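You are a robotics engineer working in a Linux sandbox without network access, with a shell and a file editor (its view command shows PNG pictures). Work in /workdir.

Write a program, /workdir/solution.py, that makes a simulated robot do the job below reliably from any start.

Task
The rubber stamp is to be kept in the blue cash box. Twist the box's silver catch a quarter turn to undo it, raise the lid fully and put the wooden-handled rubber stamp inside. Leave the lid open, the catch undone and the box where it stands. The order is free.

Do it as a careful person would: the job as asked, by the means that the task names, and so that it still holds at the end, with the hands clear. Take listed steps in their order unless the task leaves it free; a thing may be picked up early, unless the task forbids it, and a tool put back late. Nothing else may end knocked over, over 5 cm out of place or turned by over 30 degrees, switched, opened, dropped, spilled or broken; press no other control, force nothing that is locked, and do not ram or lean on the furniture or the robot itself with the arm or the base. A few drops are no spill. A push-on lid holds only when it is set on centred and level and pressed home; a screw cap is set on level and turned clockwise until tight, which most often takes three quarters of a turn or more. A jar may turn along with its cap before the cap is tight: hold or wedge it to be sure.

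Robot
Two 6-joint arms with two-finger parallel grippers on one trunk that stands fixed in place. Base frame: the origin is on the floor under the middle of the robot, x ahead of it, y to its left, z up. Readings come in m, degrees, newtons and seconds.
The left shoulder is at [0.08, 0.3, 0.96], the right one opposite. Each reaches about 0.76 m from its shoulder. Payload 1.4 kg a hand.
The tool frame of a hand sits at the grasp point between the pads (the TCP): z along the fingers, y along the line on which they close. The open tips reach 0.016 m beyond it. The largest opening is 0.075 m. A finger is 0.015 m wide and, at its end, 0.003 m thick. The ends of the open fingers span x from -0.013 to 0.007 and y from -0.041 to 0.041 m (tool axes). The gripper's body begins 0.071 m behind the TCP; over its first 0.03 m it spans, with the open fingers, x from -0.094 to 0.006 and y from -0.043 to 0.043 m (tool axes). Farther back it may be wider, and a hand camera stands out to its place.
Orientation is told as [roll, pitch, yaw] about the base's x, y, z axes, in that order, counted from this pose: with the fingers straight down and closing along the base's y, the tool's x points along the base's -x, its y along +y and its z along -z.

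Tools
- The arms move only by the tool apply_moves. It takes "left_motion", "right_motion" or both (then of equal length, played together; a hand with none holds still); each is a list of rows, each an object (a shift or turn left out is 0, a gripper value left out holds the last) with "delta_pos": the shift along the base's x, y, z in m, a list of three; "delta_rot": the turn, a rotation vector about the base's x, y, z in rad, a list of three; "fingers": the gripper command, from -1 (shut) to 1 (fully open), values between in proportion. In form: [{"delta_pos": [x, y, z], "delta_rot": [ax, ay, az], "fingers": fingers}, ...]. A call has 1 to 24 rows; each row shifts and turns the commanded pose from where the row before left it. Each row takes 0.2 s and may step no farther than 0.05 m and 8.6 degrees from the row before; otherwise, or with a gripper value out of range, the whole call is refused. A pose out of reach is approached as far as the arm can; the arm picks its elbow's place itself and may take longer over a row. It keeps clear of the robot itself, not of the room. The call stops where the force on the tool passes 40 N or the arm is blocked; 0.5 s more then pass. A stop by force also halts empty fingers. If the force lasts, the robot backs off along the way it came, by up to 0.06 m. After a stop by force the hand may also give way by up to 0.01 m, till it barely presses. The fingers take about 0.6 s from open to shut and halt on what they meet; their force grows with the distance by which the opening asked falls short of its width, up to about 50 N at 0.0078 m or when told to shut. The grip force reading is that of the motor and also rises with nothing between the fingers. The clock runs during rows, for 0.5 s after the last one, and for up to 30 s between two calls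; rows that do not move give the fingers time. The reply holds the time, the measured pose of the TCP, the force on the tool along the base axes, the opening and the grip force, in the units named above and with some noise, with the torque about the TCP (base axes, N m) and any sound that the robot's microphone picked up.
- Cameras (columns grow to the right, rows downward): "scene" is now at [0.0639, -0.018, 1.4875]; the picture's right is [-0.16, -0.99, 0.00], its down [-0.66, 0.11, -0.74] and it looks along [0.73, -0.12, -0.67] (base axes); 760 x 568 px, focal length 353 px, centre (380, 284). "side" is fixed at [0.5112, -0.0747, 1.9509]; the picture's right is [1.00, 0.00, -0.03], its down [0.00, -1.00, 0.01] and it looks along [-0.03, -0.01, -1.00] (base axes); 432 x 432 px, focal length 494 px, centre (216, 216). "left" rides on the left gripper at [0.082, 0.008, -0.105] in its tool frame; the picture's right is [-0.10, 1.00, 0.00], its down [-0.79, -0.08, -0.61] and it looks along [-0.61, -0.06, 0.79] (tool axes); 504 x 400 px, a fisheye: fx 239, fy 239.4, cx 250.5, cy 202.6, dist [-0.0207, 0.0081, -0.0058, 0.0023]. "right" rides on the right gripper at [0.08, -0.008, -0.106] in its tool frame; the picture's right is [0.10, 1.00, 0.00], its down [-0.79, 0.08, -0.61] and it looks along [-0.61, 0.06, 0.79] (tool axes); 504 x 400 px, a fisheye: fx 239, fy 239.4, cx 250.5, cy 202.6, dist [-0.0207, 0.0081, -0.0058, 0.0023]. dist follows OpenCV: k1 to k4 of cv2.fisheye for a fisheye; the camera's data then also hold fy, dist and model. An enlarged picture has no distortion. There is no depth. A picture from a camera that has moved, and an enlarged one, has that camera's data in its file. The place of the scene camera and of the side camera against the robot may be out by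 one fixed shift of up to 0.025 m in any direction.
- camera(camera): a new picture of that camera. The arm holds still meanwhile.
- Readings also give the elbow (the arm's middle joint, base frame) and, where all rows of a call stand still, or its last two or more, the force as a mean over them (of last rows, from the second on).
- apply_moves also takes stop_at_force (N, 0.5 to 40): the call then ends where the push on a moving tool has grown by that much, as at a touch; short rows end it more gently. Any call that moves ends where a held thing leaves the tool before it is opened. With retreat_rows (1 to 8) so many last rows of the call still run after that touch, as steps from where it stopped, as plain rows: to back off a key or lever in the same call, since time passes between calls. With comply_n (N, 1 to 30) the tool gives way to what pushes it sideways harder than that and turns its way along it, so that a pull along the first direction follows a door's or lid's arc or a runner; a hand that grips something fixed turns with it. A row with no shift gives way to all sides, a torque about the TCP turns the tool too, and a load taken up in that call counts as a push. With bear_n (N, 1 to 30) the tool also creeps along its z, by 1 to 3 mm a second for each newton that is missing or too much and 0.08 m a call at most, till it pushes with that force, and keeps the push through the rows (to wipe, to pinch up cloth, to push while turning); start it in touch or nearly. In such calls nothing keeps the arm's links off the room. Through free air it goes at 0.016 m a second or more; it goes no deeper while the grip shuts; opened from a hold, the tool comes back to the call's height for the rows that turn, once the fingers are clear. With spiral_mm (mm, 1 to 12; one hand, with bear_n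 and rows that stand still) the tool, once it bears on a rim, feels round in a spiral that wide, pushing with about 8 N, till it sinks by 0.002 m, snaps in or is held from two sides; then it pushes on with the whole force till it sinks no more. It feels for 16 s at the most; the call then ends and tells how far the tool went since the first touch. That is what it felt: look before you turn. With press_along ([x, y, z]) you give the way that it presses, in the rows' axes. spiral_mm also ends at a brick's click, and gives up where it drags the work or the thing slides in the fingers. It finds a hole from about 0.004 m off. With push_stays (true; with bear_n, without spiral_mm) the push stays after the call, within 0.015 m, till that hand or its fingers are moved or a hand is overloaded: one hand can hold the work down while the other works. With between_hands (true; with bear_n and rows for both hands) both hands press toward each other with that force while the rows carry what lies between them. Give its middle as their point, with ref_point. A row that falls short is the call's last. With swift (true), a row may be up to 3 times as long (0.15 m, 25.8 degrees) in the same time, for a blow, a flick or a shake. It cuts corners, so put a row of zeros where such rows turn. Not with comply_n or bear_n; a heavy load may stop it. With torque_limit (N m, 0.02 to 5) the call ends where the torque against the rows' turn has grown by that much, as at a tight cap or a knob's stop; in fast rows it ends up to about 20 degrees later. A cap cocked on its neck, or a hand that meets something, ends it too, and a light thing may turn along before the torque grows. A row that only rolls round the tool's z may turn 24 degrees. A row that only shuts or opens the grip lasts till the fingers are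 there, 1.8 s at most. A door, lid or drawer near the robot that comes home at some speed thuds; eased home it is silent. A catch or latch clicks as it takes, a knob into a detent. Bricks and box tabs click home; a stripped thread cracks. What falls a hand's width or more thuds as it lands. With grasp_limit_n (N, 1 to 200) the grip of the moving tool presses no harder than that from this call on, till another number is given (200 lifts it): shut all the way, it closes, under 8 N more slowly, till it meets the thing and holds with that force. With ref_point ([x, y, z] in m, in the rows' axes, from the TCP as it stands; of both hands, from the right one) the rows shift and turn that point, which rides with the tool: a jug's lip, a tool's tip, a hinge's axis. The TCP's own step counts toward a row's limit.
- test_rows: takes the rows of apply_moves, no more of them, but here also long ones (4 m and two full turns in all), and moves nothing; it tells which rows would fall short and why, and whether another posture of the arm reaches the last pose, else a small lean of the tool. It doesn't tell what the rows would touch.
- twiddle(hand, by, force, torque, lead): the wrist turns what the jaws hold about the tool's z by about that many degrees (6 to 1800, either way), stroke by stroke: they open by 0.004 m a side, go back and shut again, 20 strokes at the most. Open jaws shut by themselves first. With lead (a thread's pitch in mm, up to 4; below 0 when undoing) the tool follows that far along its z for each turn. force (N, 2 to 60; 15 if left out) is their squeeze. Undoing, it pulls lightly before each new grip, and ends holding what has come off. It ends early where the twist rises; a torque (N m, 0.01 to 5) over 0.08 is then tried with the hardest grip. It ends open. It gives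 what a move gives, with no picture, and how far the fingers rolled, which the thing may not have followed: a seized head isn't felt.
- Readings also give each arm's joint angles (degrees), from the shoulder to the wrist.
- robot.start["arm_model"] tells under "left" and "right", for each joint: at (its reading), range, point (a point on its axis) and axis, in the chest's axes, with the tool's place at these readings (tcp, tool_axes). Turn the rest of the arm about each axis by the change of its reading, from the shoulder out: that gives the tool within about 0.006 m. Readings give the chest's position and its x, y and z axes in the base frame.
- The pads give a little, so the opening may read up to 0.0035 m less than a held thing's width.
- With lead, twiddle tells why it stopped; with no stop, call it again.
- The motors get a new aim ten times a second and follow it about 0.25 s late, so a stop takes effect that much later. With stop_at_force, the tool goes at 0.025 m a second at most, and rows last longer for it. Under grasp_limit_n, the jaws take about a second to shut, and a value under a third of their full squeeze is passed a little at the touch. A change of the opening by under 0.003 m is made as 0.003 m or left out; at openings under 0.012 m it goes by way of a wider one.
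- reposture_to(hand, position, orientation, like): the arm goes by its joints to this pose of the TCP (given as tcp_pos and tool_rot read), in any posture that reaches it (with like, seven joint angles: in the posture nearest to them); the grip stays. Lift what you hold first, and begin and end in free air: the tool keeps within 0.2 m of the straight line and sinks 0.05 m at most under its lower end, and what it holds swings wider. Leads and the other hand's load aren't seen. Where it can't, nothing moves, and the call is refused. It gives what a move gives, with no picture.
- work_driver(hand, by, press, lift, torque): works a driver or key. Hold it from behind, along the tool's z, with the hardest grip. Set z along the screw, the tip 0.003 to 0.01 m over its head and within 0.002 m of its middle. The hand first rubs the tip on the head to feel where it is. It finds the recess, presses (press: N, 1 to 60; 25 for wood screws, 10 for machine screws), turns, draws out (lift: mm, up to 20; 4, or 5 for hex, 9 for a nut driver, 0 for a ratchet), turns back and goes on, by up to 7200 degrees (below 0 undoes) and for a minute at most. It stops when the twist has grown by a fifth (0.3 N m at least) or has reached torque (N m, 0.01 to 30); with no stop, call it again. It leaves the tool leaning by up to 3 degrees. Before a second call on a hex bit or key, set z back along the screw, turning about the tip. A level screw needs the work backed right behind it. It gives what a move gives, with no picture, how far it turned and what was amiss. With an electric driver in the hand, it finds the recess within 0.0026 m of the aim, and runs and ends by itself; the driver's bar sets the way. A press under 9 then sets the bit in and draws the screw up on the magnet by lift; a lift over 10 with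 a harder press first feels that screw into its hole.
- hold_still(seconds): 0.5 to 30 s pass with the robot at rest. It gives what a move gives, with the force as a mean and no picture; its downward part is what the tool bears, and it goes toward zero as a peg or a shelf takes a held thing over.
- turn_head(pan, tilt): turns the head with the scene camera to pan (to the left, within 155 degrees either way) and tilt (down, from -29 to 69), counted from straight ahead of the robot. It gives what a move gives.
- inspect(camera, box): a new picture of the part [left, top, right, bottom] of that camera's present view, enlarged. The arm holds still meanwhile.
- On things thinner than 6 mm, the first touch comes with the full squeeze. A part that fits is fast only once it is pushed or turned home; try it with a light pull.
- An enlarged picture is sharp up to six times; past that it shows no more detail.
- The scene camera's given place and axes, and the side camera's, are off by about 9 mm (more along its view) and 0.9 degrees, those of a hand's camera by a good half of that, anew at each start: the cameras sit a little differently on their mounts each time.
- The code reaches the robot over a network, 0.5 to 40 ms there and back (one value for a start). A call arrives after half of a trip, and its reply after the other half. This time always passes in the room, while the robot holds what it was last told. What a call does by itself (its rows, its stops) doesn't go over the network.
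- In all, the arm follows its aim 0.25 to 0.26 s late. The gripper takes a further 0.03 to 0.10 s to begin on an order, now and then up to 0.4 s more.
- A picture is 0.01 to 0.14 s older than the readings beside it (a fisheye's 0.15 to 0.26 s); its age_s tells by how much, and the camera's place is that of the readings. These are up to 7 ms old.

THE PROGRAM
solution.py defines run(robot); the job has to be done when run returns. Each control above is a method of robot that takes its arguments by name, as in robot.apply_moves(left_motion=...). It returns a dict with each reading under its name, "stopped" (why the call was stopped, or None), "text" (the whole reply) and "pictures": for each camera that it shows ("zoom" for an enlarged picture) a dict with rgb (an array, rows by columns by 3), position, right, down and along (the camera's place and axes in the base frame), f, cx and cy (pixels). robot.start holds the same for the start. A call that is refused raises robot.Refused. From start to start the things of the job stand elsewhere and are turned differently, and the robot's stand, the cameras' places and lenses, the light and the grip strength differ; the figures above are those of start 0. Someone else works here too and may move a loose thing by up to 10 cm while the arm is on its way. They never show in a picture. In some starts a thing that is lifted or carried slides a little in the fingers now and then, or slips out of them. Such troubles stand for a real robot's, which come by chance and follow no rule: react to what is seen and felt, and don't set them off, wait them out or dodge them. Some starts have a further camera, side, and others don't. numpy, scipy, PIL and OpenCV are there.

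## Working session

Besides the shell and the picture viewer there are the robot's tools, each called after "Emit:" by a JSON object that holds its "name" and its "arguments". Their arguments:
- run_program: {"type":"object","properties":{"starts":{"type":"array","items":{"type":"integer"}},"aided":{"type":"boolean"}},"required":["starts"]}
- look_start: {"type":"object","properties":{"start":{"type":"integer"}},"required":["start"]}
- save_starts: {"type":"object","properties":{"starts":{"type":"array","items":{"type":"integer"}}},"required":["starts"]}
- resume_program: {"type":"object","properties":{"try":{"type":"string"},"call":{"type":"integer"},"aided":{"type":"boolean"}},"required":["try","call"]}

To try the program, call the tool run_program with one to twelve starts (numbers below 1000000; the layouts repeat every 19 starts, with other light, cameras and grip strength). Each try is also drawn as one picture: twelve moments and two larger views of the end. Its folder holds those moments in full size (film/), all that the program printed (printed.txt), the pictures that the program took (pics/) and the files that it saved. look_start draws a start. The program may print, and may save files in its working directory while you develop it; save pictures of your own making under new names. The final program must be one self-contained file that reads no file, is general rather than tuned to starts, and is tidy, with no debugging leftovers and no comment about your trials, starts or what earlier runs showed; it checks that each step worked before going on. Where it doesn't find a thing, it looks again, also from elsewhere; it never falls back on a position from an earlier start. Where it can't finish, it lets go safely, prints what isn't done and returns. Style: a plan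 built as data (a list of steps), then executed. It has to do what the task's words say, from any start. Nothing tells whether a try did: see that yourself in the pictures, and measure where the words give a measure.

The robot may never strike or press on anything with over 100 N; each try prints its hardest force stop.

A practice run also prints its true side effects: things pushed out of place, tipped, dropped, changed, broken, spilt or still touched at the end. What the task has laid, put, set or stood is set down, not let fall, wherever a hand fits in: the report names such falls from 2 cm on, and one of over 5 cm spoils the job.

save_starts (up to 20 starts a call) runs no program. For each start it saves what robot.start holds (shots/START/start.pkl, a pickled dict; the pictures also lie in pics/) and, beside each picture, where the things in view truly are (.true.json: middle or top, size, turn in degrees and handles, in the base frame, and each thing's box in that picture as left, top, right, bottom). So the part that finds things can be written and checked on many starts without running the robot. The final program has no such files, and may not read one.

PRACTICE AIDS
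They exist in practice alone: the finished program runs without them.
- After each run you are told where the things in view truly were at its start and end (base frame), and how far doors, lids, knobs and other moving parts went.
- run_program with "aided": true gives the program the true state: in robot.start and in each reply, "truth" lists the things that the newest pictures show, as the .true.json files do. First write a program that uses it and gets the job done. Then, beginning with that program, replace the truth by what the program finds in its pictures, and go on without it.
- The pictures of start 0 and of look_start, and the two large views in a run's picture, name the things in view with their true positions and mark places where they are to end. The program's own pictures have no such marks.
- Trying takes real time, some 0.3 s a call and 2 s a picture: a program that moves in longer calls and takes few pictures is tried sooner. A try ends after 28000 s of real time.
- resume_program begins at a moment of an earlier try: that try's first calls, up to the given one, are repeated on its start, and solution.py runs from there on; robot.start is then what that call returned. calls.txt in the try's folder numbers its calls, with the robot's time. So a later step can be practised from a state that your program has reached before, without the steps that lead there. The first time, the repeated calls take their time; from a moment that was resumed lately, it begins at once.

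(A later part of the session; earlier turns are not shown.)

```bash
cd /workdir; wc -l src/*.py dev/trace.py; cat dev/build.sh dev/res.sh dev/dog.py; cat src/a_kin.py src/b_shapes.py
```

```text
  142 src/a_kin.py
  124 src/b_shapes.py
  312 src/c_view.py
  182 src/d_arm.py
  251 src/e_plan.py
  598 src/f_job.py
   44 src/g_run.py
   64 dev/trace.py
 1717 total
#!/bin/bash
# build.sh seconds test.py  -> dev build with watchdog
cd /workdir/src; (echo "DOG_SECONDS=$1"; cat ../dev/dog.py; cat [a-y]_*.py; cat ../dev/$2) > ../solution.py
#!/bin/bash
cat /workdir/runs/$1/log.txt | sed 's/  */ /g; s/\[ /[/g' | cut -c1-${2:-170}
import os as _os, threading as _th
def _bark():
    import faulthandler, sys
    print('WATCHDOG', flush=True); faulthandler.dump_traceback(file=sys.stdout); _os._exit(3)
_t = _th.Timer(DOG_SECONDS, _bark); _t.daemon = True; _t.start()
import itertools
from collections import namedtuple

import cv2
import numpy as np
from scipy.ndimage import gaussian_filter1d, map_coordinates
from scipy.optimize import least_squares
from scipy.spatial.transform import Rotation

MM = 1e-3
X, Y, Z = np.eye(3)


class Trouble(Exception):
    """A step did not work out; the message says why."""


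# ---------------------------------------------------------------- poses

def rot(axis, degrees):
    K, angle = np.cross(np.eye(3), axis), np.radians(degrees)[..., None, None]
    return np.eye(3) + np.sin(angle) * K + (1 - np.cos(angle)) * (K @ K)


def pose(R=np.eye(3), p=np.zeros(3)):
    p = np.asarray(p, float)
    T = np.zeros(np.broadcast_shapes(R.shape[:-2], p.shape[:-1]) + (4, 4))
    T[..., :3, :3], T[..., :3, 3], T[..., 3, 3] = R, p, 1
    return T


def inv(T):
    return np.linalg.inv(T)


def apply(T, points):
    """Points carried by one pose, or by each of a stack of poses."""
    points = np.asarray(points, float)
    moved = points @ np.swapaxes(T[..., :3, :3], -1, -2)
    return moved + (T[..., :3, 3] if points.ndim == 1 else T[..., None, :3, 3])


def stand(x, y, yaw, z=0):
    return pose(rot(Z, yaw), np.stack(np.broadcast_arrays(x, y, z), -1))


def yaw_of(T):
    return np.degrees(np.arctan2(T[1, 0], T[0, 0]))


def turn_about(point, R):
    return pose(R, point - R @ point)


def twist(x, about):
    """The small motion x (shift, rotation vector) about a point."""
    return pose(p=x[:3]) @ turn_about(about, Rotation.from_rotvec(x[3:]).as_matrix())


def difference(A, B):
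    """Shift and rotation vector that lead from pose B to pose A."""
    return np.r_[A[:3, 3] - B[:3, 3], Rotation.from_matrix(A[:3, :3] @ B[:3, :3].T).as_rotvec()]


def unit(v):
    return v / np.linalg.norm(v, axis=-1, keepdims=True)


def dot(a, b):
    return np.sum(a * b, -1)


def ramp(a, low, high):
    return np.clip((a - low) / (high - low), 0, 1)


def search(score, middle, span, first=400, size=60, rounds=7):
    """The best row of parameters within middle +- span and its score, by random trials that close in."""
    random, middle, span = np.random.default_rng(0), np.asarray(middle, float), np.asarray(span, float)
    trials = np.vstack([middle, middle + span * random.uniform(-1, 1, (first, len(span)))])
    for k in range(rounds):
        best = trials[np.argsort(-score(trials))[:size // 8]]
        trials = np.resize(best, (size, len(span))) + random.normal(size=(size, len(span))) * span * 0.2 * 0.7 ** k
        trials = np.vstack([best, np.clip(trials, middle - span, middle + span)])
    scores = score(trials)
    return trials[np.argmax(scores)], scores.max()


# ---------------------------------------------------------------- the arms

SHOULDER = {'left': np.array([0.06, 0.3, 0.96]), 'right': np.array([0.06, -0.3, 0.96])}
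UPPER_ARM, FOREARM, WRIST, PALM = 0.264, np.array([0.245, 0, 0.06]), 0.074, np.array([0.044, 0, 0.1663])
Q_LOW, Q_HIGH = np.array([-148, -88, 14, -88, -88, -118.]), np.array([148, 118, 175, 88, 88, 118.])


def chain(hand, q):
    """Tool pose, the joints' places and the wrist link's axes at joint angles q (degrees)."""
    q = np.asarray(q, float)
    R = rot(Z, q[..., 0])
    joints = [SHOULDER[hand] + R @ (0.02 * X)]
    for angle, link in ((q[..., 1], UPPER_ARM * Z), (q[..., 2] - 90, FOREARM), (q[..., 3], WRIST * X)):
        R = R @ rot(Y, angle)
        joints.append(joints[-1] + R @ link)
    tool = R @ rot(Z, q[..., 4]) @ rot(X, q[..., 5]) @ rot(Y, 90)
    return pose(tool, joints[-1] + tool @ PALM), joints, R


def fk(hand, q):
    return chain(hand, q)[0]


def ik(hand, T):
    """Joint angles for tool poses; past the arm's reach the elbow angle falls below its limit."""
    x, y, z = T[..., :3, 0], T[..., :3, 1], T[..., :3, 2]
    w = T[..., :3, 3] - T[..., :3, :3] @ PALM - SHOULDER[hand]
    swing = np.arctan2(w[..., 1], w[..., 0])
    c, s = np.cos(swing), np.sin(swing)
    pitch = np.arctan2(-z[..., 2], c * z[..., 0] + s * z[..., 1])
    out = np.hypot(w[..., 0], w[..., 1]) - 0.02 - WRIST * np.cos(pitch)
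    height = w[..., 2] + WRIST * np.sin(pitch)
    span, fore = np.hypot(out, height), np.linalg.norm(FOREARM)
    bend = np.arccos(np.clip((span ** 2 - UPPER_ARM ** 2 - fore ** 2) / (2 * UPPER_ARM * fore), -1, 1))
    lean = np.arctan2(out, height) - np.arctan2(fore * np.sin(bend), UPPER_ARM + fore * np.cos(bend))
    elbow = bend + np.arctan2(FOREARM[2], FOREARM[0])
    up = np.stack([c * np.sin(pitch), s * np.sin(pitch), np.cos(pitch)], -1)
    q = np.degrees(np.stack([swing, lean, elbow, pitch - lean - elbow + np.pi / 2,
                             np.arcsin(np.clip(c * z[..., 1] - s * z[..., 0], -1, 1)),
                             np.arctan2(np.sum(y * up, -1), -np.sum(x * up, -1))], -1))
    q = (q + 180) % 360 - 180
    q[..., 2] -= np.maximum(span - UPPER_ARM - fore, 0) / MM
    return q


def jacobian(hand, q):
    """The tool's shift and turn for each degree of each joint."""
    return np.stack([difference(moved, fk(hand, q)) / 0.01 for moved in fk(hand, q + 0.01 * np.eye(6))], 1)


def joint_room(q):
    """Degrees to the nearest joint limit; a nearly straight elbow counts for less."""
    return np.minimum(q - Q_LOW - [0, 0, 4, 0, 0, 0], Q_HIGH - q).min(-1)


# ---------------------------------------------------------------- shapes

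def block(*bounds):
    """An upright cuboid as its low and high corner, from x, y and z bounds in mm."""
    return np.reshape(bounds, (3, 2)).T * MM


def distance(points, cuboid):
    """Signed distance from points to a cuboid."""
    x, y, z = (np.abs(points[..., k] - middle) - half
               for k, (middle, half) in enumerate(zip(cuboid.mean(0), np.ptp(cuboid, axis=0) / 2)))
    outside = np.sqrt(np.maximum(x, 0) ** 2 + np.maximum(y, 0) ** 2 + np.maximum(z, 0) ** 2)
    return outside + np.minimum(np.maximum(np.maximum(x, y), z), 0)


def corners(cuboid):
    return np.array(list(itertools.product(*cuboid.T)))


def surface(cuboid, step):
    axes = [np.linspace(a, b, int((b - a) / step) + 2) for a, b in cuboid.T]
    grid = np.stack(np.meshgrid(*axes, indexing='ij'), -1).reshape(-1, 3)
    return grid[((grid == cuboid[0]) | (grid == cuboid[1])).any(1)]


# The box's frame lies under its middle; the catch is on its -x face and the hinge on its +x face.
TABLE_Z, FLOOR_OF_TRAY = 0.9, 0.003
SHUT_BOX, TRAY, LID = block(-85, 85, -125, 125, 0, 80), block(-85, 85, -125, 125, 0, 55), block(-85, 85, -125, 125, 55, 80)
TAB, PIN = block(-100, -85, -95, -41, 59, 65), block(-97, -85, -2.5, 2.5, 58, 63)
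WING, WING_SWEEP = block(-112, -93, -2.5, 2.5, 16, 42), block(-112, -85, -13, 13, 16, 42)
HOOK, HOOK_SWEEP = block(-92.5, -89.5, 7, 13, 38, 70), block(-92.5, -85, -8, 43, 16, 72)
HINGE_BARS = [block(85, 90, -93, -50, 52, 58), block(85, 90, 50, 93, 52, 58)]
HINGE, CATCH_PIVOT = np.array([87, 0, 55]) * MM, np.array([-91, 0, 29]) * MM
LID_OPEN, CATCH_UNDONE = 105, 90


def lid_pose(angle):
    return turn_about(HINGE, rot(Y, angle))


def catch_pose(angle):
    return turn_about(CATCH_PIVOT, rot(-X, angle))


def box_parts(box, lid):
    return [(box, TRAY), (box, WING_SWEEP), (box @ lid_pose(lid), LID), (box @ lid_pose(lid), TAB)]


def hollow_box(box, lid=LID_OPEN):
    walls = [block(-85, -81, -125, 125, 0, 55), block(81, 85, -125, 125, 0, 55),
             block(-85, 85, -125, -121, 0, 55), block(-85, 85, 121, 125, 0, 55)]
    return [(box, wall) for wall in walls] + box_parts(box, lid)[1:]


# The stamp's frame lies under its block. It rests upright, on a long side or on an end.
STAMP_BLOCK, STAMP_NECK, STAMP_HANDLE = block(-31, 31, -16, 16, 0, 19), block(-6, 6, -6, 6, 19, 44), block(-15, 15, -15, 15, 19, 78)
KNOB, KNOB_RADIUS = 0.063 * Z, 0.015
STAMP_POINTS = np.vstack([surface(STAMP_BLOCK, 0.016), KNOB + KNOB_RADIUS * np.vstack([np.eye(3), -np.eye(3)])])
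RESTS = [pose(), pose(rot(X, 91), [0, 0.03, 0.016]), pose(rot(Y, 110), [-0.02, 0, 0.0355])]

FULL_OPENING, TIP_Z = 0.075, 0.016


def finger_outline():
    """Points on the finger that lies on the +y side of the shut gripper, closer together towards its tip."""
    points = []
    for z in (16, 14, 12, 9, 6, 2, -3, -8, -14, -21, -28, -36, -45, -54, -64):
        back = np.interp(-z, [-16, 0, 14, 34, 46, 53], [-7, -20, -34, -55, -75, -97])
        front, thick = np.interp(-z, [-16, 64], [6, 8]), np.interp(-z, [-16, 0, 10, 52], [3, 5, 7.5, 22])
        points += itertools.product(np.linspace(back, front, 6 if z > -5 else 8), (0, thick), [z])
    return np.array(points) * MM


FINGER = finger_outline()
GRIPPER_BODY = surface(block(-100, 8, -43, 43, -90, -64), 0.018)
HAND_BALLS = np.array([(84, 0, -109, 24), (50, 0, -107, 11), (25, 0, -107, 11), (-85, 0, -98, 18),
                       (-44, 0, -105, 33), (-44, 0, -135, 33), (-44, 0, -166, 36)]) * MM


def finger_points(opening):
    one = FINGER + opening / 2 * Y
    return np.vstack([one, one * [1, -1, 1]])


def arm_balls(hand, q, opening, stride=1):
    """Centres and radii of balls that fill the arm and the hand."""
    tool, (_, elbow, wrist, knuckle), axes = chain(hand, q)
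    points = np.vstack([finger_points(opening), GRIPPER_BODY])[::stride]
    links = [elbow + t * (wrist - elbow) for t in np.linspace(0, 1, 7)]
    links += [(wrist + knuckle) / 2, knuckle + 0.03 * axes[..., 2], knuckle + 0.065 * axes[..., 2]]
    centres = np.concatenate([apply(tool, np.vstack([points, HAND_BALLS[:, :3]])), np.stack(links, -2)], -2)
    return centres, np.r_[np.zeros(len(points)), HAND_BALLS[:, 3], 0.06, 0.06, np.full(8, 0.042)]


# Bounds that enclose the sideboard, the things along its back, the flat things on its left half and the side wall.
TABLE = [(pose(), block(400, 1100, -1000, 1000, 0, 900)), (pose(), block(875, 1100, -1000, 1000, 0, 1200))]
ROOM = TABLE + [(pose(), block(640, 900, 70, 520, 0, 917)), (pose(), block(-500, 1100, -1000, -610, 0, 2000))]
WHOLE_HAND = block(-100, 110, -60, 60, -240, 16)


def nearest(points, obstacles, radii=0):
    """The least distance (mm) from each set of points to the obstacles, each a pose and a cuboid."""
    points, least = points.astype(np.float32), np.inf
    for frame, cuboid in obstacles:
        local = apply(inv(frame).astype(np.float32), points)
        least = np.minimum(least, (distance(local, cuboid.astype(np.float32)) - np.float32(radii)).min(-1))
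    return least / MM


def in_sight(eyes, points, obstacles):
    """For each eye and each point, whether the line between them misses the obstacles."""
    clear = np.ones((len(eyes), len(points)), bool)
    for frame, cuboid in obstacles:
        start, end = apply(inv(frame), eyes)[:, None], apply(inv(frame), points)
        crossings = (cuboid[:, None, None] - start) / (end - start + 1e-12)
        enter, leave = crossings.min(0).max(-1), crossings.max(0).min(-1)
        clear &= (enter > leave) | (enter > 0.995) | (leave < 0)
    return clear


def clearance(hand, q, opening, obstacles, stride=1):
    centres, radii = arm_balls(hand, q, opening, stride)
    return nearest(centres, obstacles, radii)
```

```bash
cd /workdir; cat src/c_view.py src/d_arm.py
```

```text
# ---------------------------------------------------------------- pictures

def blur(image, pixels):
    return cv2.GaussianBlur(image, (0, 0), pixels)


class View:
    """A picture with its lens; pose is the camera's place in the base frame."""

    def __init__(self, picture):
        self.rgb = blur(picture['rgb'].astype(np.float32), 0.7)
        u, _, vt = np.linalg.svd(np.stack([picture['right'], picture['down'], picture['along']], 1))
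        self.pose = pose(u @ vt, picture['position'])
        self.focal = np.array([picture['f'], picture.get('fy', picture['f'])])
        self.centre = np.array([picture['cx'], picture['cy']]) - 0.5
        self.fisheye = np.r_[picture['dist'][::-1], 1] if picture.get('model') == 'fisheye' else None
        self.blue = 2 * np.log((self.rgb[..., 2] + 6) / (self.rgb[..., 1] + 6))
        self.red = np.log((self.rgb[..., 0] + 4) / (self.rgb[..., 1] + 4))
        self.light = np.log(self.rgb.mean(2) + 8)
        self.hidden = np.zeros(self.light.shape, np.float32)

    def project(self, points):
        """Pixels of points given in the camera's frame."""
        if self.fisheye is None:
            scale = 1 / np.maximum(points[..., 2], MM)
        else:
            r = np.hypot(points[..., 0], points[..., 1]) + 1e-9
            angle = np.arctan2(r, points[..., 2])
            scale = angle * np.polyval(self.fisheye, angle ** 2) / r
        return self.centre + self.focal * points[..., :2] * scale[..., None]

    def rays(self, pixels):
        """Unit rays in the camera's frame."""
        m = (np.asarray(pixels, float) - self.centre) / self.focal
        r = np.linalg.norm(m, axis=-1, keepdims=True) + 1e-9
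        angle = np.arctan(r)
        for _ in range(0 if self.fisheye is None else 6):
            angle = r / np.polyval(self.fisheye, angle ** 2)
        return np.concatenate([m / r * np.sin(angle), np.cos(angle)], -1)

    @staticmethod
    def at(image, pixels):
        return map_coordinates(image, [pixels[..., 1], pixels[..., 0]], order=1, mode='nearest')

    def shows(self, pixels):
        size = np.array(self.light.shape[::-1])
        inside = np.all((pixels > 3) & (pixels < size - 4), -1) & (self.at(self.hidden, pixels) < 0.1)
        if self.fisheye is not None:
            inside &= np.linalg.norm(pixels - self.centre, axis=-1) < size[0] / 2 - 5
        return inside

    def hull(self, points, scale=1):
        return cv2.convexHull(np.round(np.clip(self.project(points) * scale, -4000, 4000)).astype(np.int32))

    def hide(self, points, grow):
        """Marks what lies behind a convex body (points in the camera's frame) as unseen."""
        points = points[points[:, 2] > 0.01]
        if len(points) > 2:
            hull = self.hull(points)
            cv2.fillConvexPoly(self.hidden, hull, 1)
            cv2.polylines(self.hidden, [hull], True, 1, 2 * grow)

    def hide_before(self, point, obstacles):
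        """Hides those obstacles that may stand between the camera and a point, all in the camera's frame."""
        for frame, (low, high) in obstacles:
            both = apply(inv(frame), [point, np.zeros(3)])
            if not np.any((both < low).all(0) | (both > high).all(0)):
                self.hide(apply(frame, surface(np.array([low, high]), 0.03)), 2)


def take_picture(robot, camera, zoom=None):
    if zoom is None:
        return View(robot.camera(camera=camera)['pictures'][camera])
    return View(robot.inspect(camera=camera, box=[int(v) for v in zoom])['pictures']['zoom'])


def cuboid_edges(cuboid, step=0.005):
    """Points along the twelve edges, each with its tangent and the normals of the two faces there."""
    rows, axes = [], np.eye(3)
    for a, i, j in ((0, 1, 2), (1, 2, 0), (2, 0, 1)):
        for t in np.arange(cuboid[0, a] + 0.004, cuboid[1, a] - 0.003, step):
            for u, v in itertools.product((0, 1), repeat=2):
                point = t * axes[a] + cuboid[u, i] * axes[i] + cuboid[v, j] * axes[j]
                rows.append([point, axes[a], (2 * u - 1) * axes[i], (2 * v - 1) * axes[j]])
    return np.array(rows)


def box_edges(view, M, lid):
    """The edges of the box, at pose M in the camera's frame, without those that overlap its other half in the picture."""
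    if lid == 0:
        return cuboid_edges(SHUT_BOX)
    turn = lid_pose(lid)
    tray, top = cuboid_edges(TRAY), cuboid_edges(LID) @ turn[:3, :3].T
    top[:, 0] += turn[:3, 3]
    kept = []
    for edges, other in ((tray, (turn, LID)), (top, (pose(), TRAY))):
        eye, grown = inv(M)[:3, 3], (other[0], other[1] + [[-0.008], [0.008]])
        kept.append(edges[in_sight(eye[None], eye + 9 * (edges[:, 0] - eye), [grown])[0]])
    return np.vstack(kept)


def edge_candidates(view, M, edges, reach):
    """Looks across each visible model edge for the outline or a crease of a blue body."""
    points = apply(M, edges[:, 0])
    tangent, first, second = (edges[:, k] @ M[:3, :3].T for k in (1, 2, 3))
    sight = unit(points)
    facing = np.stack([np.sum(first * sight, 1), np.sum(second * sight, 1)])
    pixels = view.project(points)
    use = (facing.min(0) < 0) & view.shows(pixels) & (sight[:, 2] > 0.3)
    points, pixels, outline = points[use], pixels[use], facing.max(0)[use] > -0.02
    along = unit(view.project(points + MM * tangent[use]) - pixels)
    normal = along[:, ::-1] * [1, -1]
    normal *= np.sign(np.sum(normal * (view.project(points + MM * (first + second)[use]) - pixels), 1))[:, None]
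    steps = np.arange(-reach - 4, reach + 4.1, 0.5)
    grid = pixels[:, None] + steps[:, None] * normal[:, None]
    blue, light = (np.mean([view.at(image, grid + k * along[:, None]) for k in (-1.5, 0, 1.5)], 0)
                   for image in (view.blue, view.light))
    slope = 6 * np.hypot(gaussian_filter1d(light, 1.2, order=1), 0.4 * gaussian_filter1d(blue, 1.2, order=1))
    before, after = np.roll(slope, 1, 1), np.roll(slope, -1, 1)
    inner, outer = (np.roll(gaussian_filter1d(blue, 2), k, 1) for k in (6, -6))
    as_outline = ramp(inner - outer, 0.15, 0.6) * ramp(inner, -0.9, -0.4) * ramp(-outer, -0.1, 0.35)
    as_crease = 0.6 * ramp(np.minimum(inner, outer), -0.7, -0.3) * ramp(np.maximum(inner, outer), -0.1, 0.2)
    weight = ramp(slope, 0.06, 0.3) * np.where(outline[:, None], as_outline, as_crease)
    weight *= (slope >= np.maximum(before, after)) & view.shows(grid) & (np.abs(steps) <= reach)
    offset = steps + np.clip(0.25 * (before - after) / np.minimum(before - 2 * slope + after, -1e-6), -0.5, 0.5)
    best = np.argsort(-weight, axis=1)[:, :4]
    return edges[use, 0], pixels, normal, np.take_along_axis(offset, best, 1), np.take_along_axis(weight, best, 1), outline


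def fit_edges(view, place, spread, edges):
    """Fits x so that the edges, put into the camera's frame by place(x), lie on the picture's.

    spread is how far x may be from zero. Returns x, its covariance and the share of the outline that was found.
    """
    x, random = np.zeros(len(spread)), np.random.default_rng(0)
    for reach, widths, tries in ((50, (16, 11, 8, 5, 3), 40), (16, (6, 4, 3, 2, 1.5), 13),
                                 (5, (2, 1.2, 0.8), 1), (3, (0.8, 0.6, 0.6), 1)):
        points, pixels, normal, offset, weight, outline = edge_candidates(view, place(x), edges, reach)
        if outline.sum() < 20:
            return x, np.diag(spread ** 2), 0
        J = np.stack([np.sum((view.project(apply(place(x + 1e-5 * e), points)) - pixels) * normal, 1) / 1e-5
                      for e in np.eye(len(x))], 1)
        moves = random.normal(size=(tries, len(x))) * spread * reach / 70
        moves[0] = 0
        for width in np.repeat(widths, 3):
            gap = offset - (moves @ J.T)[..., None]
            vote = weight * np.exp(-0.5 * (gap / width) ** 2)
            total = vote.sum(2)
            trust = total / (total + 0.1) / (3 * width) ** 2
            pull = trust * (vote * gap).sum(2) / (total + 1e-9)
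            stiffness = (trust[:, None] * J.T) @ J + np.diag(spread ** -2)
            moves += np.linalg.solve(stiffness, (pull @ J - (x + moves) / spread ** 2)[..., None])[..., 0]
        best = np.argmax(vote.max(2).sum(1) - np.sum(((x + moves) / spread) ** 2, 1))
        x = x + moves[best]
    return x, np.linalg.inv(stiffness[best]), np.mean(total[best, outline] > 0.1)


def blue_cover(view):
    """A score for how well a box, at a pose in the camera's frame and with its lid at an angle, covers the picture's blue."""
    votes = cv2.resize((ramp(view.blue, -0.25, 0.15) - 0.5) * (1 - view.hidden), None, None, 1 / 3, 1 / 3, cv2.INTER_AREA)

    def score(M, lid):
        mask = np.zeros(votes.shape, np.uint8)
        for frame, cuboid in ((M, TRAY), (M @ lid_pose(lid), LID)):
            cv2.fillConvexPoly(mask, view.hull(apply(frame, corners(cuboid)), 1 / 3), 1)
        return votes[mask > 0].sum()

    return score


def spine(part):
    """Points along the middle of a long cuboid."""
    size = np.ptp(part, axis=0)
    return part.mean(0) + np.linspace(-0.4, 0.4, 9)[:, None] * size * (size == size.max())


def silver_votes(view, M):
    """How well the silver parts of the shut box, at pose M in the camera's frame, show where they should."""
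    points, eye = np.vstack([spine(part) for part in (TAB, WING, HOOK, *HINGE_BARS)]), inv(M)[None, :3, 3]
    pixels = view.project(apply(M, points))
    seen = in_sight(eye, points, [(pose(), SHUT_BOX + [[-1.5 * MM], [1.5 * MM]])])[0] & view.shows(pixels)
    on_box = ~in_sight(eye, 2 * points - eye, [(pose(), SHUT_BOX)])[0]
    blue = view.at(view.blue, pixels)
    return np.sum(seen * (ramp(-blue, -0.25, 0) * np.maximum(ramp(blue, -0.95, -0.7), on_box) - 0.3))


def catch_angle(view, M):
    """How far the catch of the box at pose M in the camera's frame is turned, by where its hook lies; None if unclear."""
    angles = np.arange(-5, 100, 2.5)
    pixels = view.project(apply(M @ catch_pose(angles), spine(HOOK)))
    blue = gaussian_filter1d(view.at(view.blue, pixels).mean(1), 1, mode='nearest')
    if view.shows(pixels).mean() < 0.9 or blue.min() > np.percentile(blue, 75) - 0.3:
        return None
    return angles[np.argmin(blue)]


def bare_table(view, camera):
    """Points of the table top, 1 cm apart, and for each its distance from anything that is not plain bare wood."""
    x, y = np.meshgrid(np.arange(0.36, 0.9, 0.002), np.arange(-0.55, 0.5, 0.002), indexing='ij')
    points = np.stack([x, y, 0 * x + TABLE_Z], -1)
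    pixels = view.project(apply(inv(camera), points))
    red, blue, light = (blur(view.at(image, pixels), 1) for image in (view.red, view.blue, view.light))
    wood = view.shows(pixels) & (red > 0.15) & (blue < -0.8)
    bare = wood & (np.abs(red - np.median(red[wood])) < 0.12) & (np.abs(blue - np.median(blue[wood])) < 0.45)
    _, labels, stats, _ = cv2.connectedComponentsWithStats((bare & (light - blur(light, 6) > -0.06)).astype(np.uint8), None, None, None, 4)
    top = np.isin(labels, [k for k in range(1, len(stats)) if stats[k, cv2.CC_STAT_HEIGHT] > 70])
    free = 0.002 * cv2.distanceTransform(np.pad(top, 1).astype(np.uint8), cv2.DIST_L2, 3)[1:-1, 1:-1]
    return points[::5, ::5].reshape(-1, 3), free[::5, ::5].ravel()


def find_fingertips(view):
    """The pixels of the two open fingertips, which stand dark against the room; None if unclear."""
    grey = view.rgb.mean(2)
    rows, columns = grey.shape
    room = np.median(grey[rows // 4:rows // 2, columns // 3:2 * columns // 3])
    tips = []
    for half in (slice(0, columns // 2), slice(columns // 2, columns)):
        part = grey[:, half]
        finger = np.percentile(part[rows // 2:3 * rows // 4], 8)
        _, labels, stats, _ = cv2.connectedComponentsWithStats((part < (room + finger) / 2).astype(np.uint8))
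        if finger > 0.7 * room or len(stats) < 2:
            return None
        v, u = np.nonzero(labels == 1 + np.argmax(stats[1:, cv2.CC_STAT_AREA]))
        if v.min() < rows // 6 or np.sum(v < v.min() + 20) > 550:
            return None
        tips.append([half.start + u[v < v.min() + 3].mean(), v.min()])
    return np.array(tips)



def stamp_wood(view, mm):
    """2 where the picture shows the stamp's wood, 1 for the paler wood of the table, 0 elsewhere; mm is in pixels."""
    red = blur(view.red, max(0.7 * mm, 0.7))
    wood = ramp(red, 0.12, 0.2) * ramp(-red, -0.68, -0.58) * ramp(-view.blue, 0.6, 0.9) * (1 - view.hidden)
    usual = np.median(red[wood > 0.9]) if np.any(wood > 0.9) else 0
    table = (wood * (np.abs(red - usual) < 0.07)).astype(np.float32) + 1e-4
    width = 2 * int(40 * mm) + 1
    usual = cv2.blur(table * np.clip(red, usual - 0.07, usual + 0.07), (width, width)) / cv2.blur(table, (width, width))
    return wood * (1 + ramp(red - usual, 0.01, 0.055))


BLOCK_EDGES = cuboid_edges(block(-30.5, 30.5, -15.5, 15.5, 3, 18.5), 0.0075)
# Balls that trace the handle: height, radius, and how fast the radius grows with the height.
HANDLE = np.array([(23, 7.7, -0.06), (28, 7.4, -0.06), (33, 7.1, -0.06), (45, 8.9, 0.39), (50, 10.8, 0.39), (55, 12.8, 0.39)])
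CROWN = np.radians([-15, 5, 25, 45, 65, 82])
STAMP_PARTS = np.s_[:12], np.s_[12:24], np.s_[24:]


def stamp_outline(M):
    """For stamps at poses M in a camera's frame: points on their edges, outward normals, which are seen, which are outline."""
    axis, knob = M[:, None, :3, 2], apply(M, KNOB)[:, None]
    sight = unit(knob)
    side = np.cross(axis, sight)
    length = np.linalg.norm(side, axis=-1) + 1e-6
    side, up = side / length[..., None], np.cross(sight, side) / length[..., None]
    lean = np.concatenate([-np.arcsin(np.clip(HANDLE[:, 2] / length, -1, 1)), CROWN + 0 * length], 1)[..., None]
    heights, radii = np.r_[HANDLE[:, 0] * MM, KNOB[2] + 0 * CROWN], np.r_[HANDLE[:, 1] * MM, KNOB_RADIUS + 0 * CROWN]
    centres = apply(M, heights[:, None] * Z)
    normals = [np.sin(lean) * up + sign * np.cos(lean) * side for sign in (-1, 1)]
    handle = np.concatenate([centres + radii[:, None] * normal for normal in normals], 1)
    corners = apply(M, BLOCK_EDGES[:, 0])
    tangent, first, second = (BLOCK_EDGES[:, k] @ np.swapaxes(M[:, :3, :3], 1, 2) for k in (1, 2, 3))
    facing = np.stack([dot(first, corners), dot(second, corners)])
    across = unit(np.cross(tangent, corners))
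    points = np.concatenate([handle, corners], 1)
    normals = np.concatenate(normals + [across * np.sign(dot(across, first + second))[..., None]], 1)
    every = np.ones(handle.shape[:2], bool)
    seen, rays = np.c_[every, facing.min(0) < 0], unit(points)
    for k in (1, 4, 6):
        seen &= dot(centres[:, k], centres[:, k])[:, None] - dot(rays, centres[:, k, None]) ** 2 > (0.9 * radii[k]) ** 2
    return points, normals, seen, np.c_[every, facing.max(0) > 0]


class StampFinder:
    """Scores stamp poses in one picture by the edges and by the hue of the wood."""

    def __init__(self, view, reach):
        self.view, self.mm = view, view.focal[0] * MM / reach
        self.wood = stamp_wood(view, self.mm)
        width = max(0.7 * self.mm, 0.8)
        slopes = sum(np.square(cv2.Sobel(image, -1, 1, 0) + 1j * cv2.Sobel(image, -1, 0, 1)) * (width / 8) ** 2
                     for image in (blur(view.light, width), 2 * blur(view.red, 1.3 * width)))
        strongest = cv2.dilate(np.abs(slopes), np.ones((2 * int(2 * width) + 1,) * 2))
        edges = slopes / (0.018 ** 2 + 0.5 * np.abs(slopes) + 0.5 * strongest)
        self.sharp = np.dstack([edges.real, edges.imag, self.wood]).astype(np.float32)
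        self.soft = blur(self.sharp, 2.5 * self.mm) * np.float32([2, 2, 1])

    def score(self, M, maps):
        points, normals, seen, outline = stamp_outline(M)
        pixels = self.view.project(points)
        step = self.view.project(points + 3 * MM * normals) - pixels
        on, inner, outer, hidden = (cv2.remap(image, (pixels + k * step).astype(np.float32), None, cv2.INTER_LINEAR)
                                    for image, k in ((maps, 0), (maps, -1), (maps, 1), (self.view.hidden, 0)))
        u, v = np.moveaxis(unit(step + 1e-9), -1, 0)
        edge = on[..., 0] * (u * u - v * v) + on[..., 1] * 2 * u * v
        hue = np.clip(inner[..., 2] - np.maximum(outer[..., 2], 0.8), -1, 1)
        weight = seen * (1 - hidden) * np.where(outline, 1, 0.3)
        agreement = weight * (edge * np.minimum(inner[..., 2] + 0.2, 1) + 0.5 * outline * hue)
        parts = np.stack([agreement[:, part].sum(1) / (weight[:, part].sum(1) + 1.5) for part in STAMP_PARTS])
        return 0.7 * parts.mean(0) + 0.3 * parts.min(0)

    def fit(self, place, span, first=1200):
        """The best parameters for place, which gives poses in the camera's frame, and their score."""
        rough, _ = search(lambda P: self.score(place(P), self.soft), 0 * span, span, first, rounds=5)
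        return search(lambda P: self.score(place(P), self.sharp), rough, 0.25 * span, size=80, rounds=8)

    def hints(self):
        """Pixels of the patches whose hue is most like the stamp's, best first."""
        patches = blur(self.wood, 8 * self.mm)
        v, u = np.nonzero((patches == cv2.dilate(patches, np.ones((int(50 * self.mm),) * 2))) & (patches > 0.4))
        return np.c_[u, v][np.argsort(-patches[v, u])]


# ---------------------------------------------------------------- what is known

JOINT_ERROR, HEAD_ERROR = np.array([1, 1.5, 1.5, 2, 2, 4.]), np.repeat([0.016, 0.013], 3)
SLOTS = {'left': np.s_[0:6], 'right': np.s_[6:12], 'head': np.s_[12:18], 'box': np.s_[18:21]}


class Belief:
    """A Kalman filter over the errors of the joint readings, the head camera's offset and the box's x, y and yaw."""

    def __init__(self):
        self.mean, self.cov = np.zeros(21), np.diag(np.r_[JOINT_ERROR, JOINT_ERROR, HEAD_ERROR, 0, 0, 0] ** 2)

    def box(self, mean=None):
        return stand(*(self.mean if mean is None else mean)[SLOTS['box']], TABLE_Z)

    def loosen(self, slot, spread):
        self.cov[SLOTS[slot], SLOTS[slot]] += np.diag(np.square(spread))

    def move_box(self, box, spread):
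        self.mean[SLOTS['box']] = box[0, 3], box[1, 3], yaw_of(box)
        self.loosen('box', spread)

    def slopes(self, place):
        return np.stack([difference(place(self.mean + 1e-5 * e), place(self.mean)) / 1e-5 for e in np.eye(len(self.mean))], 1)

    def see_box(self, view, camera, lid):
        """Fits the box's edges in a picture; camera gives its pose for a state of the filter. False if they are not there."""
        M = inv(camera(self.mean)) @ self.box()
        H = self.slopes(lambda mean: inv(camera(mean)) @ self.box(mean))
        root = np.linalg.cholesky(H @ self.cov @ H.T + np.diag(np.repeat([0.5 * MM, 0.003], 3) ** 2))
        u, cov, share = fit_edges(view, lambda u: twist(root @ u, M[:3, 3]) @ M, np.ones(6), box_edges(view, M, lid))
        if share < 0.7:
            return False
        gain = self.cov @ H.T @ inv(root).T
        self.mean += gain @ u
        self.cov -= gain @ (np.eye(6) - cov) @ gain.T
        return True

    def see_at(self, place, point, noise):
        """Takes in that the pose which place gives for a state of the filter lies at a point."""
        H = self.slopes(place)[:3]
        gain = self.cov @ H.T @ inv(H @ self.cov @ H.T + np.diag(np.square(noise)))
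        self.mean += gain @ (point - place(self.mean)[:3, 3])
        self.cov -= gain @ H @ self.cov


# ---------------------------------------------------------------- moving the arms

FRICTION_LAG = np.array([0.17, 0.55, 0.4, 0.25, 0.3, 0.22])
STIFFNESS = np.array([90, 90, 90, 20, 20, 15.])
LEVERS = np.array([0.78, 0.76, 0.52, 0.25, 0.18, 0.05])
TIP_ZOOM = [160, 130, 350, 280]


def drive(paths, pace=4.0):
    """Leads one arm or both through rows of joint angles, by at most pace degrees a row."""
    arms = list(paths)
    qs = [np.array([ik(arm.hand, arm.aim) for arm in arms])]
    for goals in zip(*paths.values()):
        goals = np.clip(np.array(goals) - [arm.error for arm in arms], Q_LOW + [1, 1, 4, 1, 1, 1], Q_HIGH - 1)
        change = np.abs(goals - qs[-1])
        rows = max(change.max() / pace, change.sum(1).max() / 8, np.radians(change @ LEVERS).max() / 0.045)
        qs += list(np.linspace(qs[-1], goals, 2 + int(rows))[1:])
    for first in range(1, len(qs), 24):
        motions = {}
        for k, arm in enumerate(arms):
            aims = [arm.aim] + [fk(arm.hand, q[k]) for q in qs[first:first + 24]]
            steps = [difference(after, before).tolist() for before, after in zip(aims, aims[1:])]
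            motions[arm.hand + '_motion'] = [{'delta_pos': step[:3], 'delta_rot': step[3:]} for step in steps]
            arm.aim = aims[-1]
        reply = arms[0].robot.apply_moves(**motions)
        cut_short = reply['stopped'] or ('a pose was out of reach' if 'out of reach' in reply['text'] else None)
        for arm in arms:
            arm.take(reply)
            if cut_short:
                arm.aim, arm.aim_known = arm.read_pose, False
        if cut_short:
            raise Trouble(cut_short)


class Arm:
    """One arm. Joint angles are true ones: the readings plus the errors that its camera has shown."""

    def __init__(self, robot, hand, belief):
        self.robot, self.hand, self.belief = robot, hand, belief
        self.take(robot.start)
        self.aim, self.aim_known, self.calibrated = self.read_pose, False, False
        self.lag = np.array([-FRICTION_LAG, FRICTION_LAG])
        self.lens = View(robot.start['pictures'][hand])
        self.eye = inv(self.lens.pose) @ self.read_pose
        self.hide_hand(self.lens)

    def take(self, reply):
        R = Rotation.from_euler('xyz', reply[self.hand + '_tool_rot'], degrees=True).as_matrix() @ rot(Y, 180)
        self.read_pose = pose(R, reply[self.hand + '_tcp_pos'])
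        self.read_q = ik(self.hand, self.read_pose)
        self.opening = reply[self.hand + '_opening']

    @property
    def error(self):
        return self.belief.mean[SLOTS[self.hand]]

    @property
    def q(self):
        return self.read_q + self.error

    @property
    def tool(self):
        return fk(self.hand, self.q)

    def camera(self, mean):
        return fk(self.hand, self.read_q + mean[SLOTS[self.hand]]) @ inv(self.eye)

    def anchor(self):
        """In free air, sets the commanded pose outright if it is not known."""
        if not self.aim_known:
            angles = Rotation.from_matrix(self.aim[:3, :3] @ rot(Y, 180)).as_euler('xyz', degrees=True)
            self.take(self.robot.reposture_to(hand=self.hand, position=self.aim[:3, 3].tolist(), orientation=angles.tolist()))
            self.aim_known = True

    def travel(self, path):
        """A move through free air, after which the joints' lag and errors are no longer as well known."""
        self.belief.loosen(self.hand, np.minimum(np.abs(path[-1] - self.q).max() / 60, 0.5) * np.ones(6))
        self.lag = np.array([-FRICTION_LAG, FRICTION_LAG]) + self.lag.mean(0) / 2
        drive({self: path})

    def leads(self, tools, forces=None, pad=TIP_Z * Z):
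        """Commands for tool poses: ahead of each joint by its lag, and by its give under a force at a point of the tool."""
        path, last = [], self.q
        for k, tool in enumerate(tools):
            q = ik(self.hand, tool)
            up = ramp(q - last, -0.12, 0.12)
            path.append(q + (1 - up) * self.lag[0] + up * self.lag[1])
            if forces is not None:
                wrench = np.r_[forces[k], np.cross(tool[:3, :3] @ pad, forces[k])]
                path[-1] += np.degrees(np.degrees(wrench @ jacobian(self.hand, q)) / STIFFNESS)
            last = q
        return path

    def slide(self, tools, forces=None, pad=TIP_Z * Z, pace=1.5):
        drive({self: self.leads(tools, forces, pad)}, pace)

    def creep(self, tool, tries=2, within=MM):
        """A short, exact move in free air. It learns how far each joint trails its command, going down and going up."""
        goal = ik(self.hand, tool)
        for _ in range(tries):
            up = ramp(goal - self.q, -0.12, 0.12)
            self.slide([tool])
            lag = np.clip(self.lag + 0.7 * np.array([1 - up, up]) * (goal - self.q), -2, 2)
            self.lag = np.array([np.minimum(lag[0], lag.mean(0)), np.maximum(lag[1], lag.mean(0))])
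            if np.linalg.norm(self.tool[:3, 3] - tool[:3, 3]) < within:
                break

    def grip(self, opening, newtons=200):
        rows = [{'fingers': 2 * min(opening / FULL_OPENING, 1) - 1}]
        self.take(self.robot.apply_moves(**{self.hand + '_motion': rows}, grasp_limit_n=newtons))

    def hide_hand(self, view):
        for part in np.split(finger_points(self.opening), 2) + [surface(block(-100, 8, -60, 60, -90, -62), 0.02)]:
            view.hide(apply(self.eye, part), 5)
        return view

    def view(self, zoom=None):
        return self.hide_hand(take_picture(self.robot, self.hand, zoom))

    def calibrate(self):
        """Finds from the open fingertips how the camera sits on the hand."""
        view = self.view(TIP_ZOOM)
        seen = find_fingertips(view)
        if seen is None:
            return
        tips = np.array([[5 * MM, side * (self.opening / 2 + 1.5 * MM), TIP_Z] for side in (-1, 1)])

        def misfit(x):
            pixels = view.project(apply(twist(x, np.zeros(3)) @ self.eye, tips))
            return np.r_[(pixels - seen).ravel() / 0.5, x[:3] / 0.005, x[3:] / 0.01]

        fit = least_squares(misfit, np.zeros(6))
        if fit.cost < 20:
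            self.eye, self.calibrated = twist(fit.x, np.zeros(3)) @ self.eye, True
```

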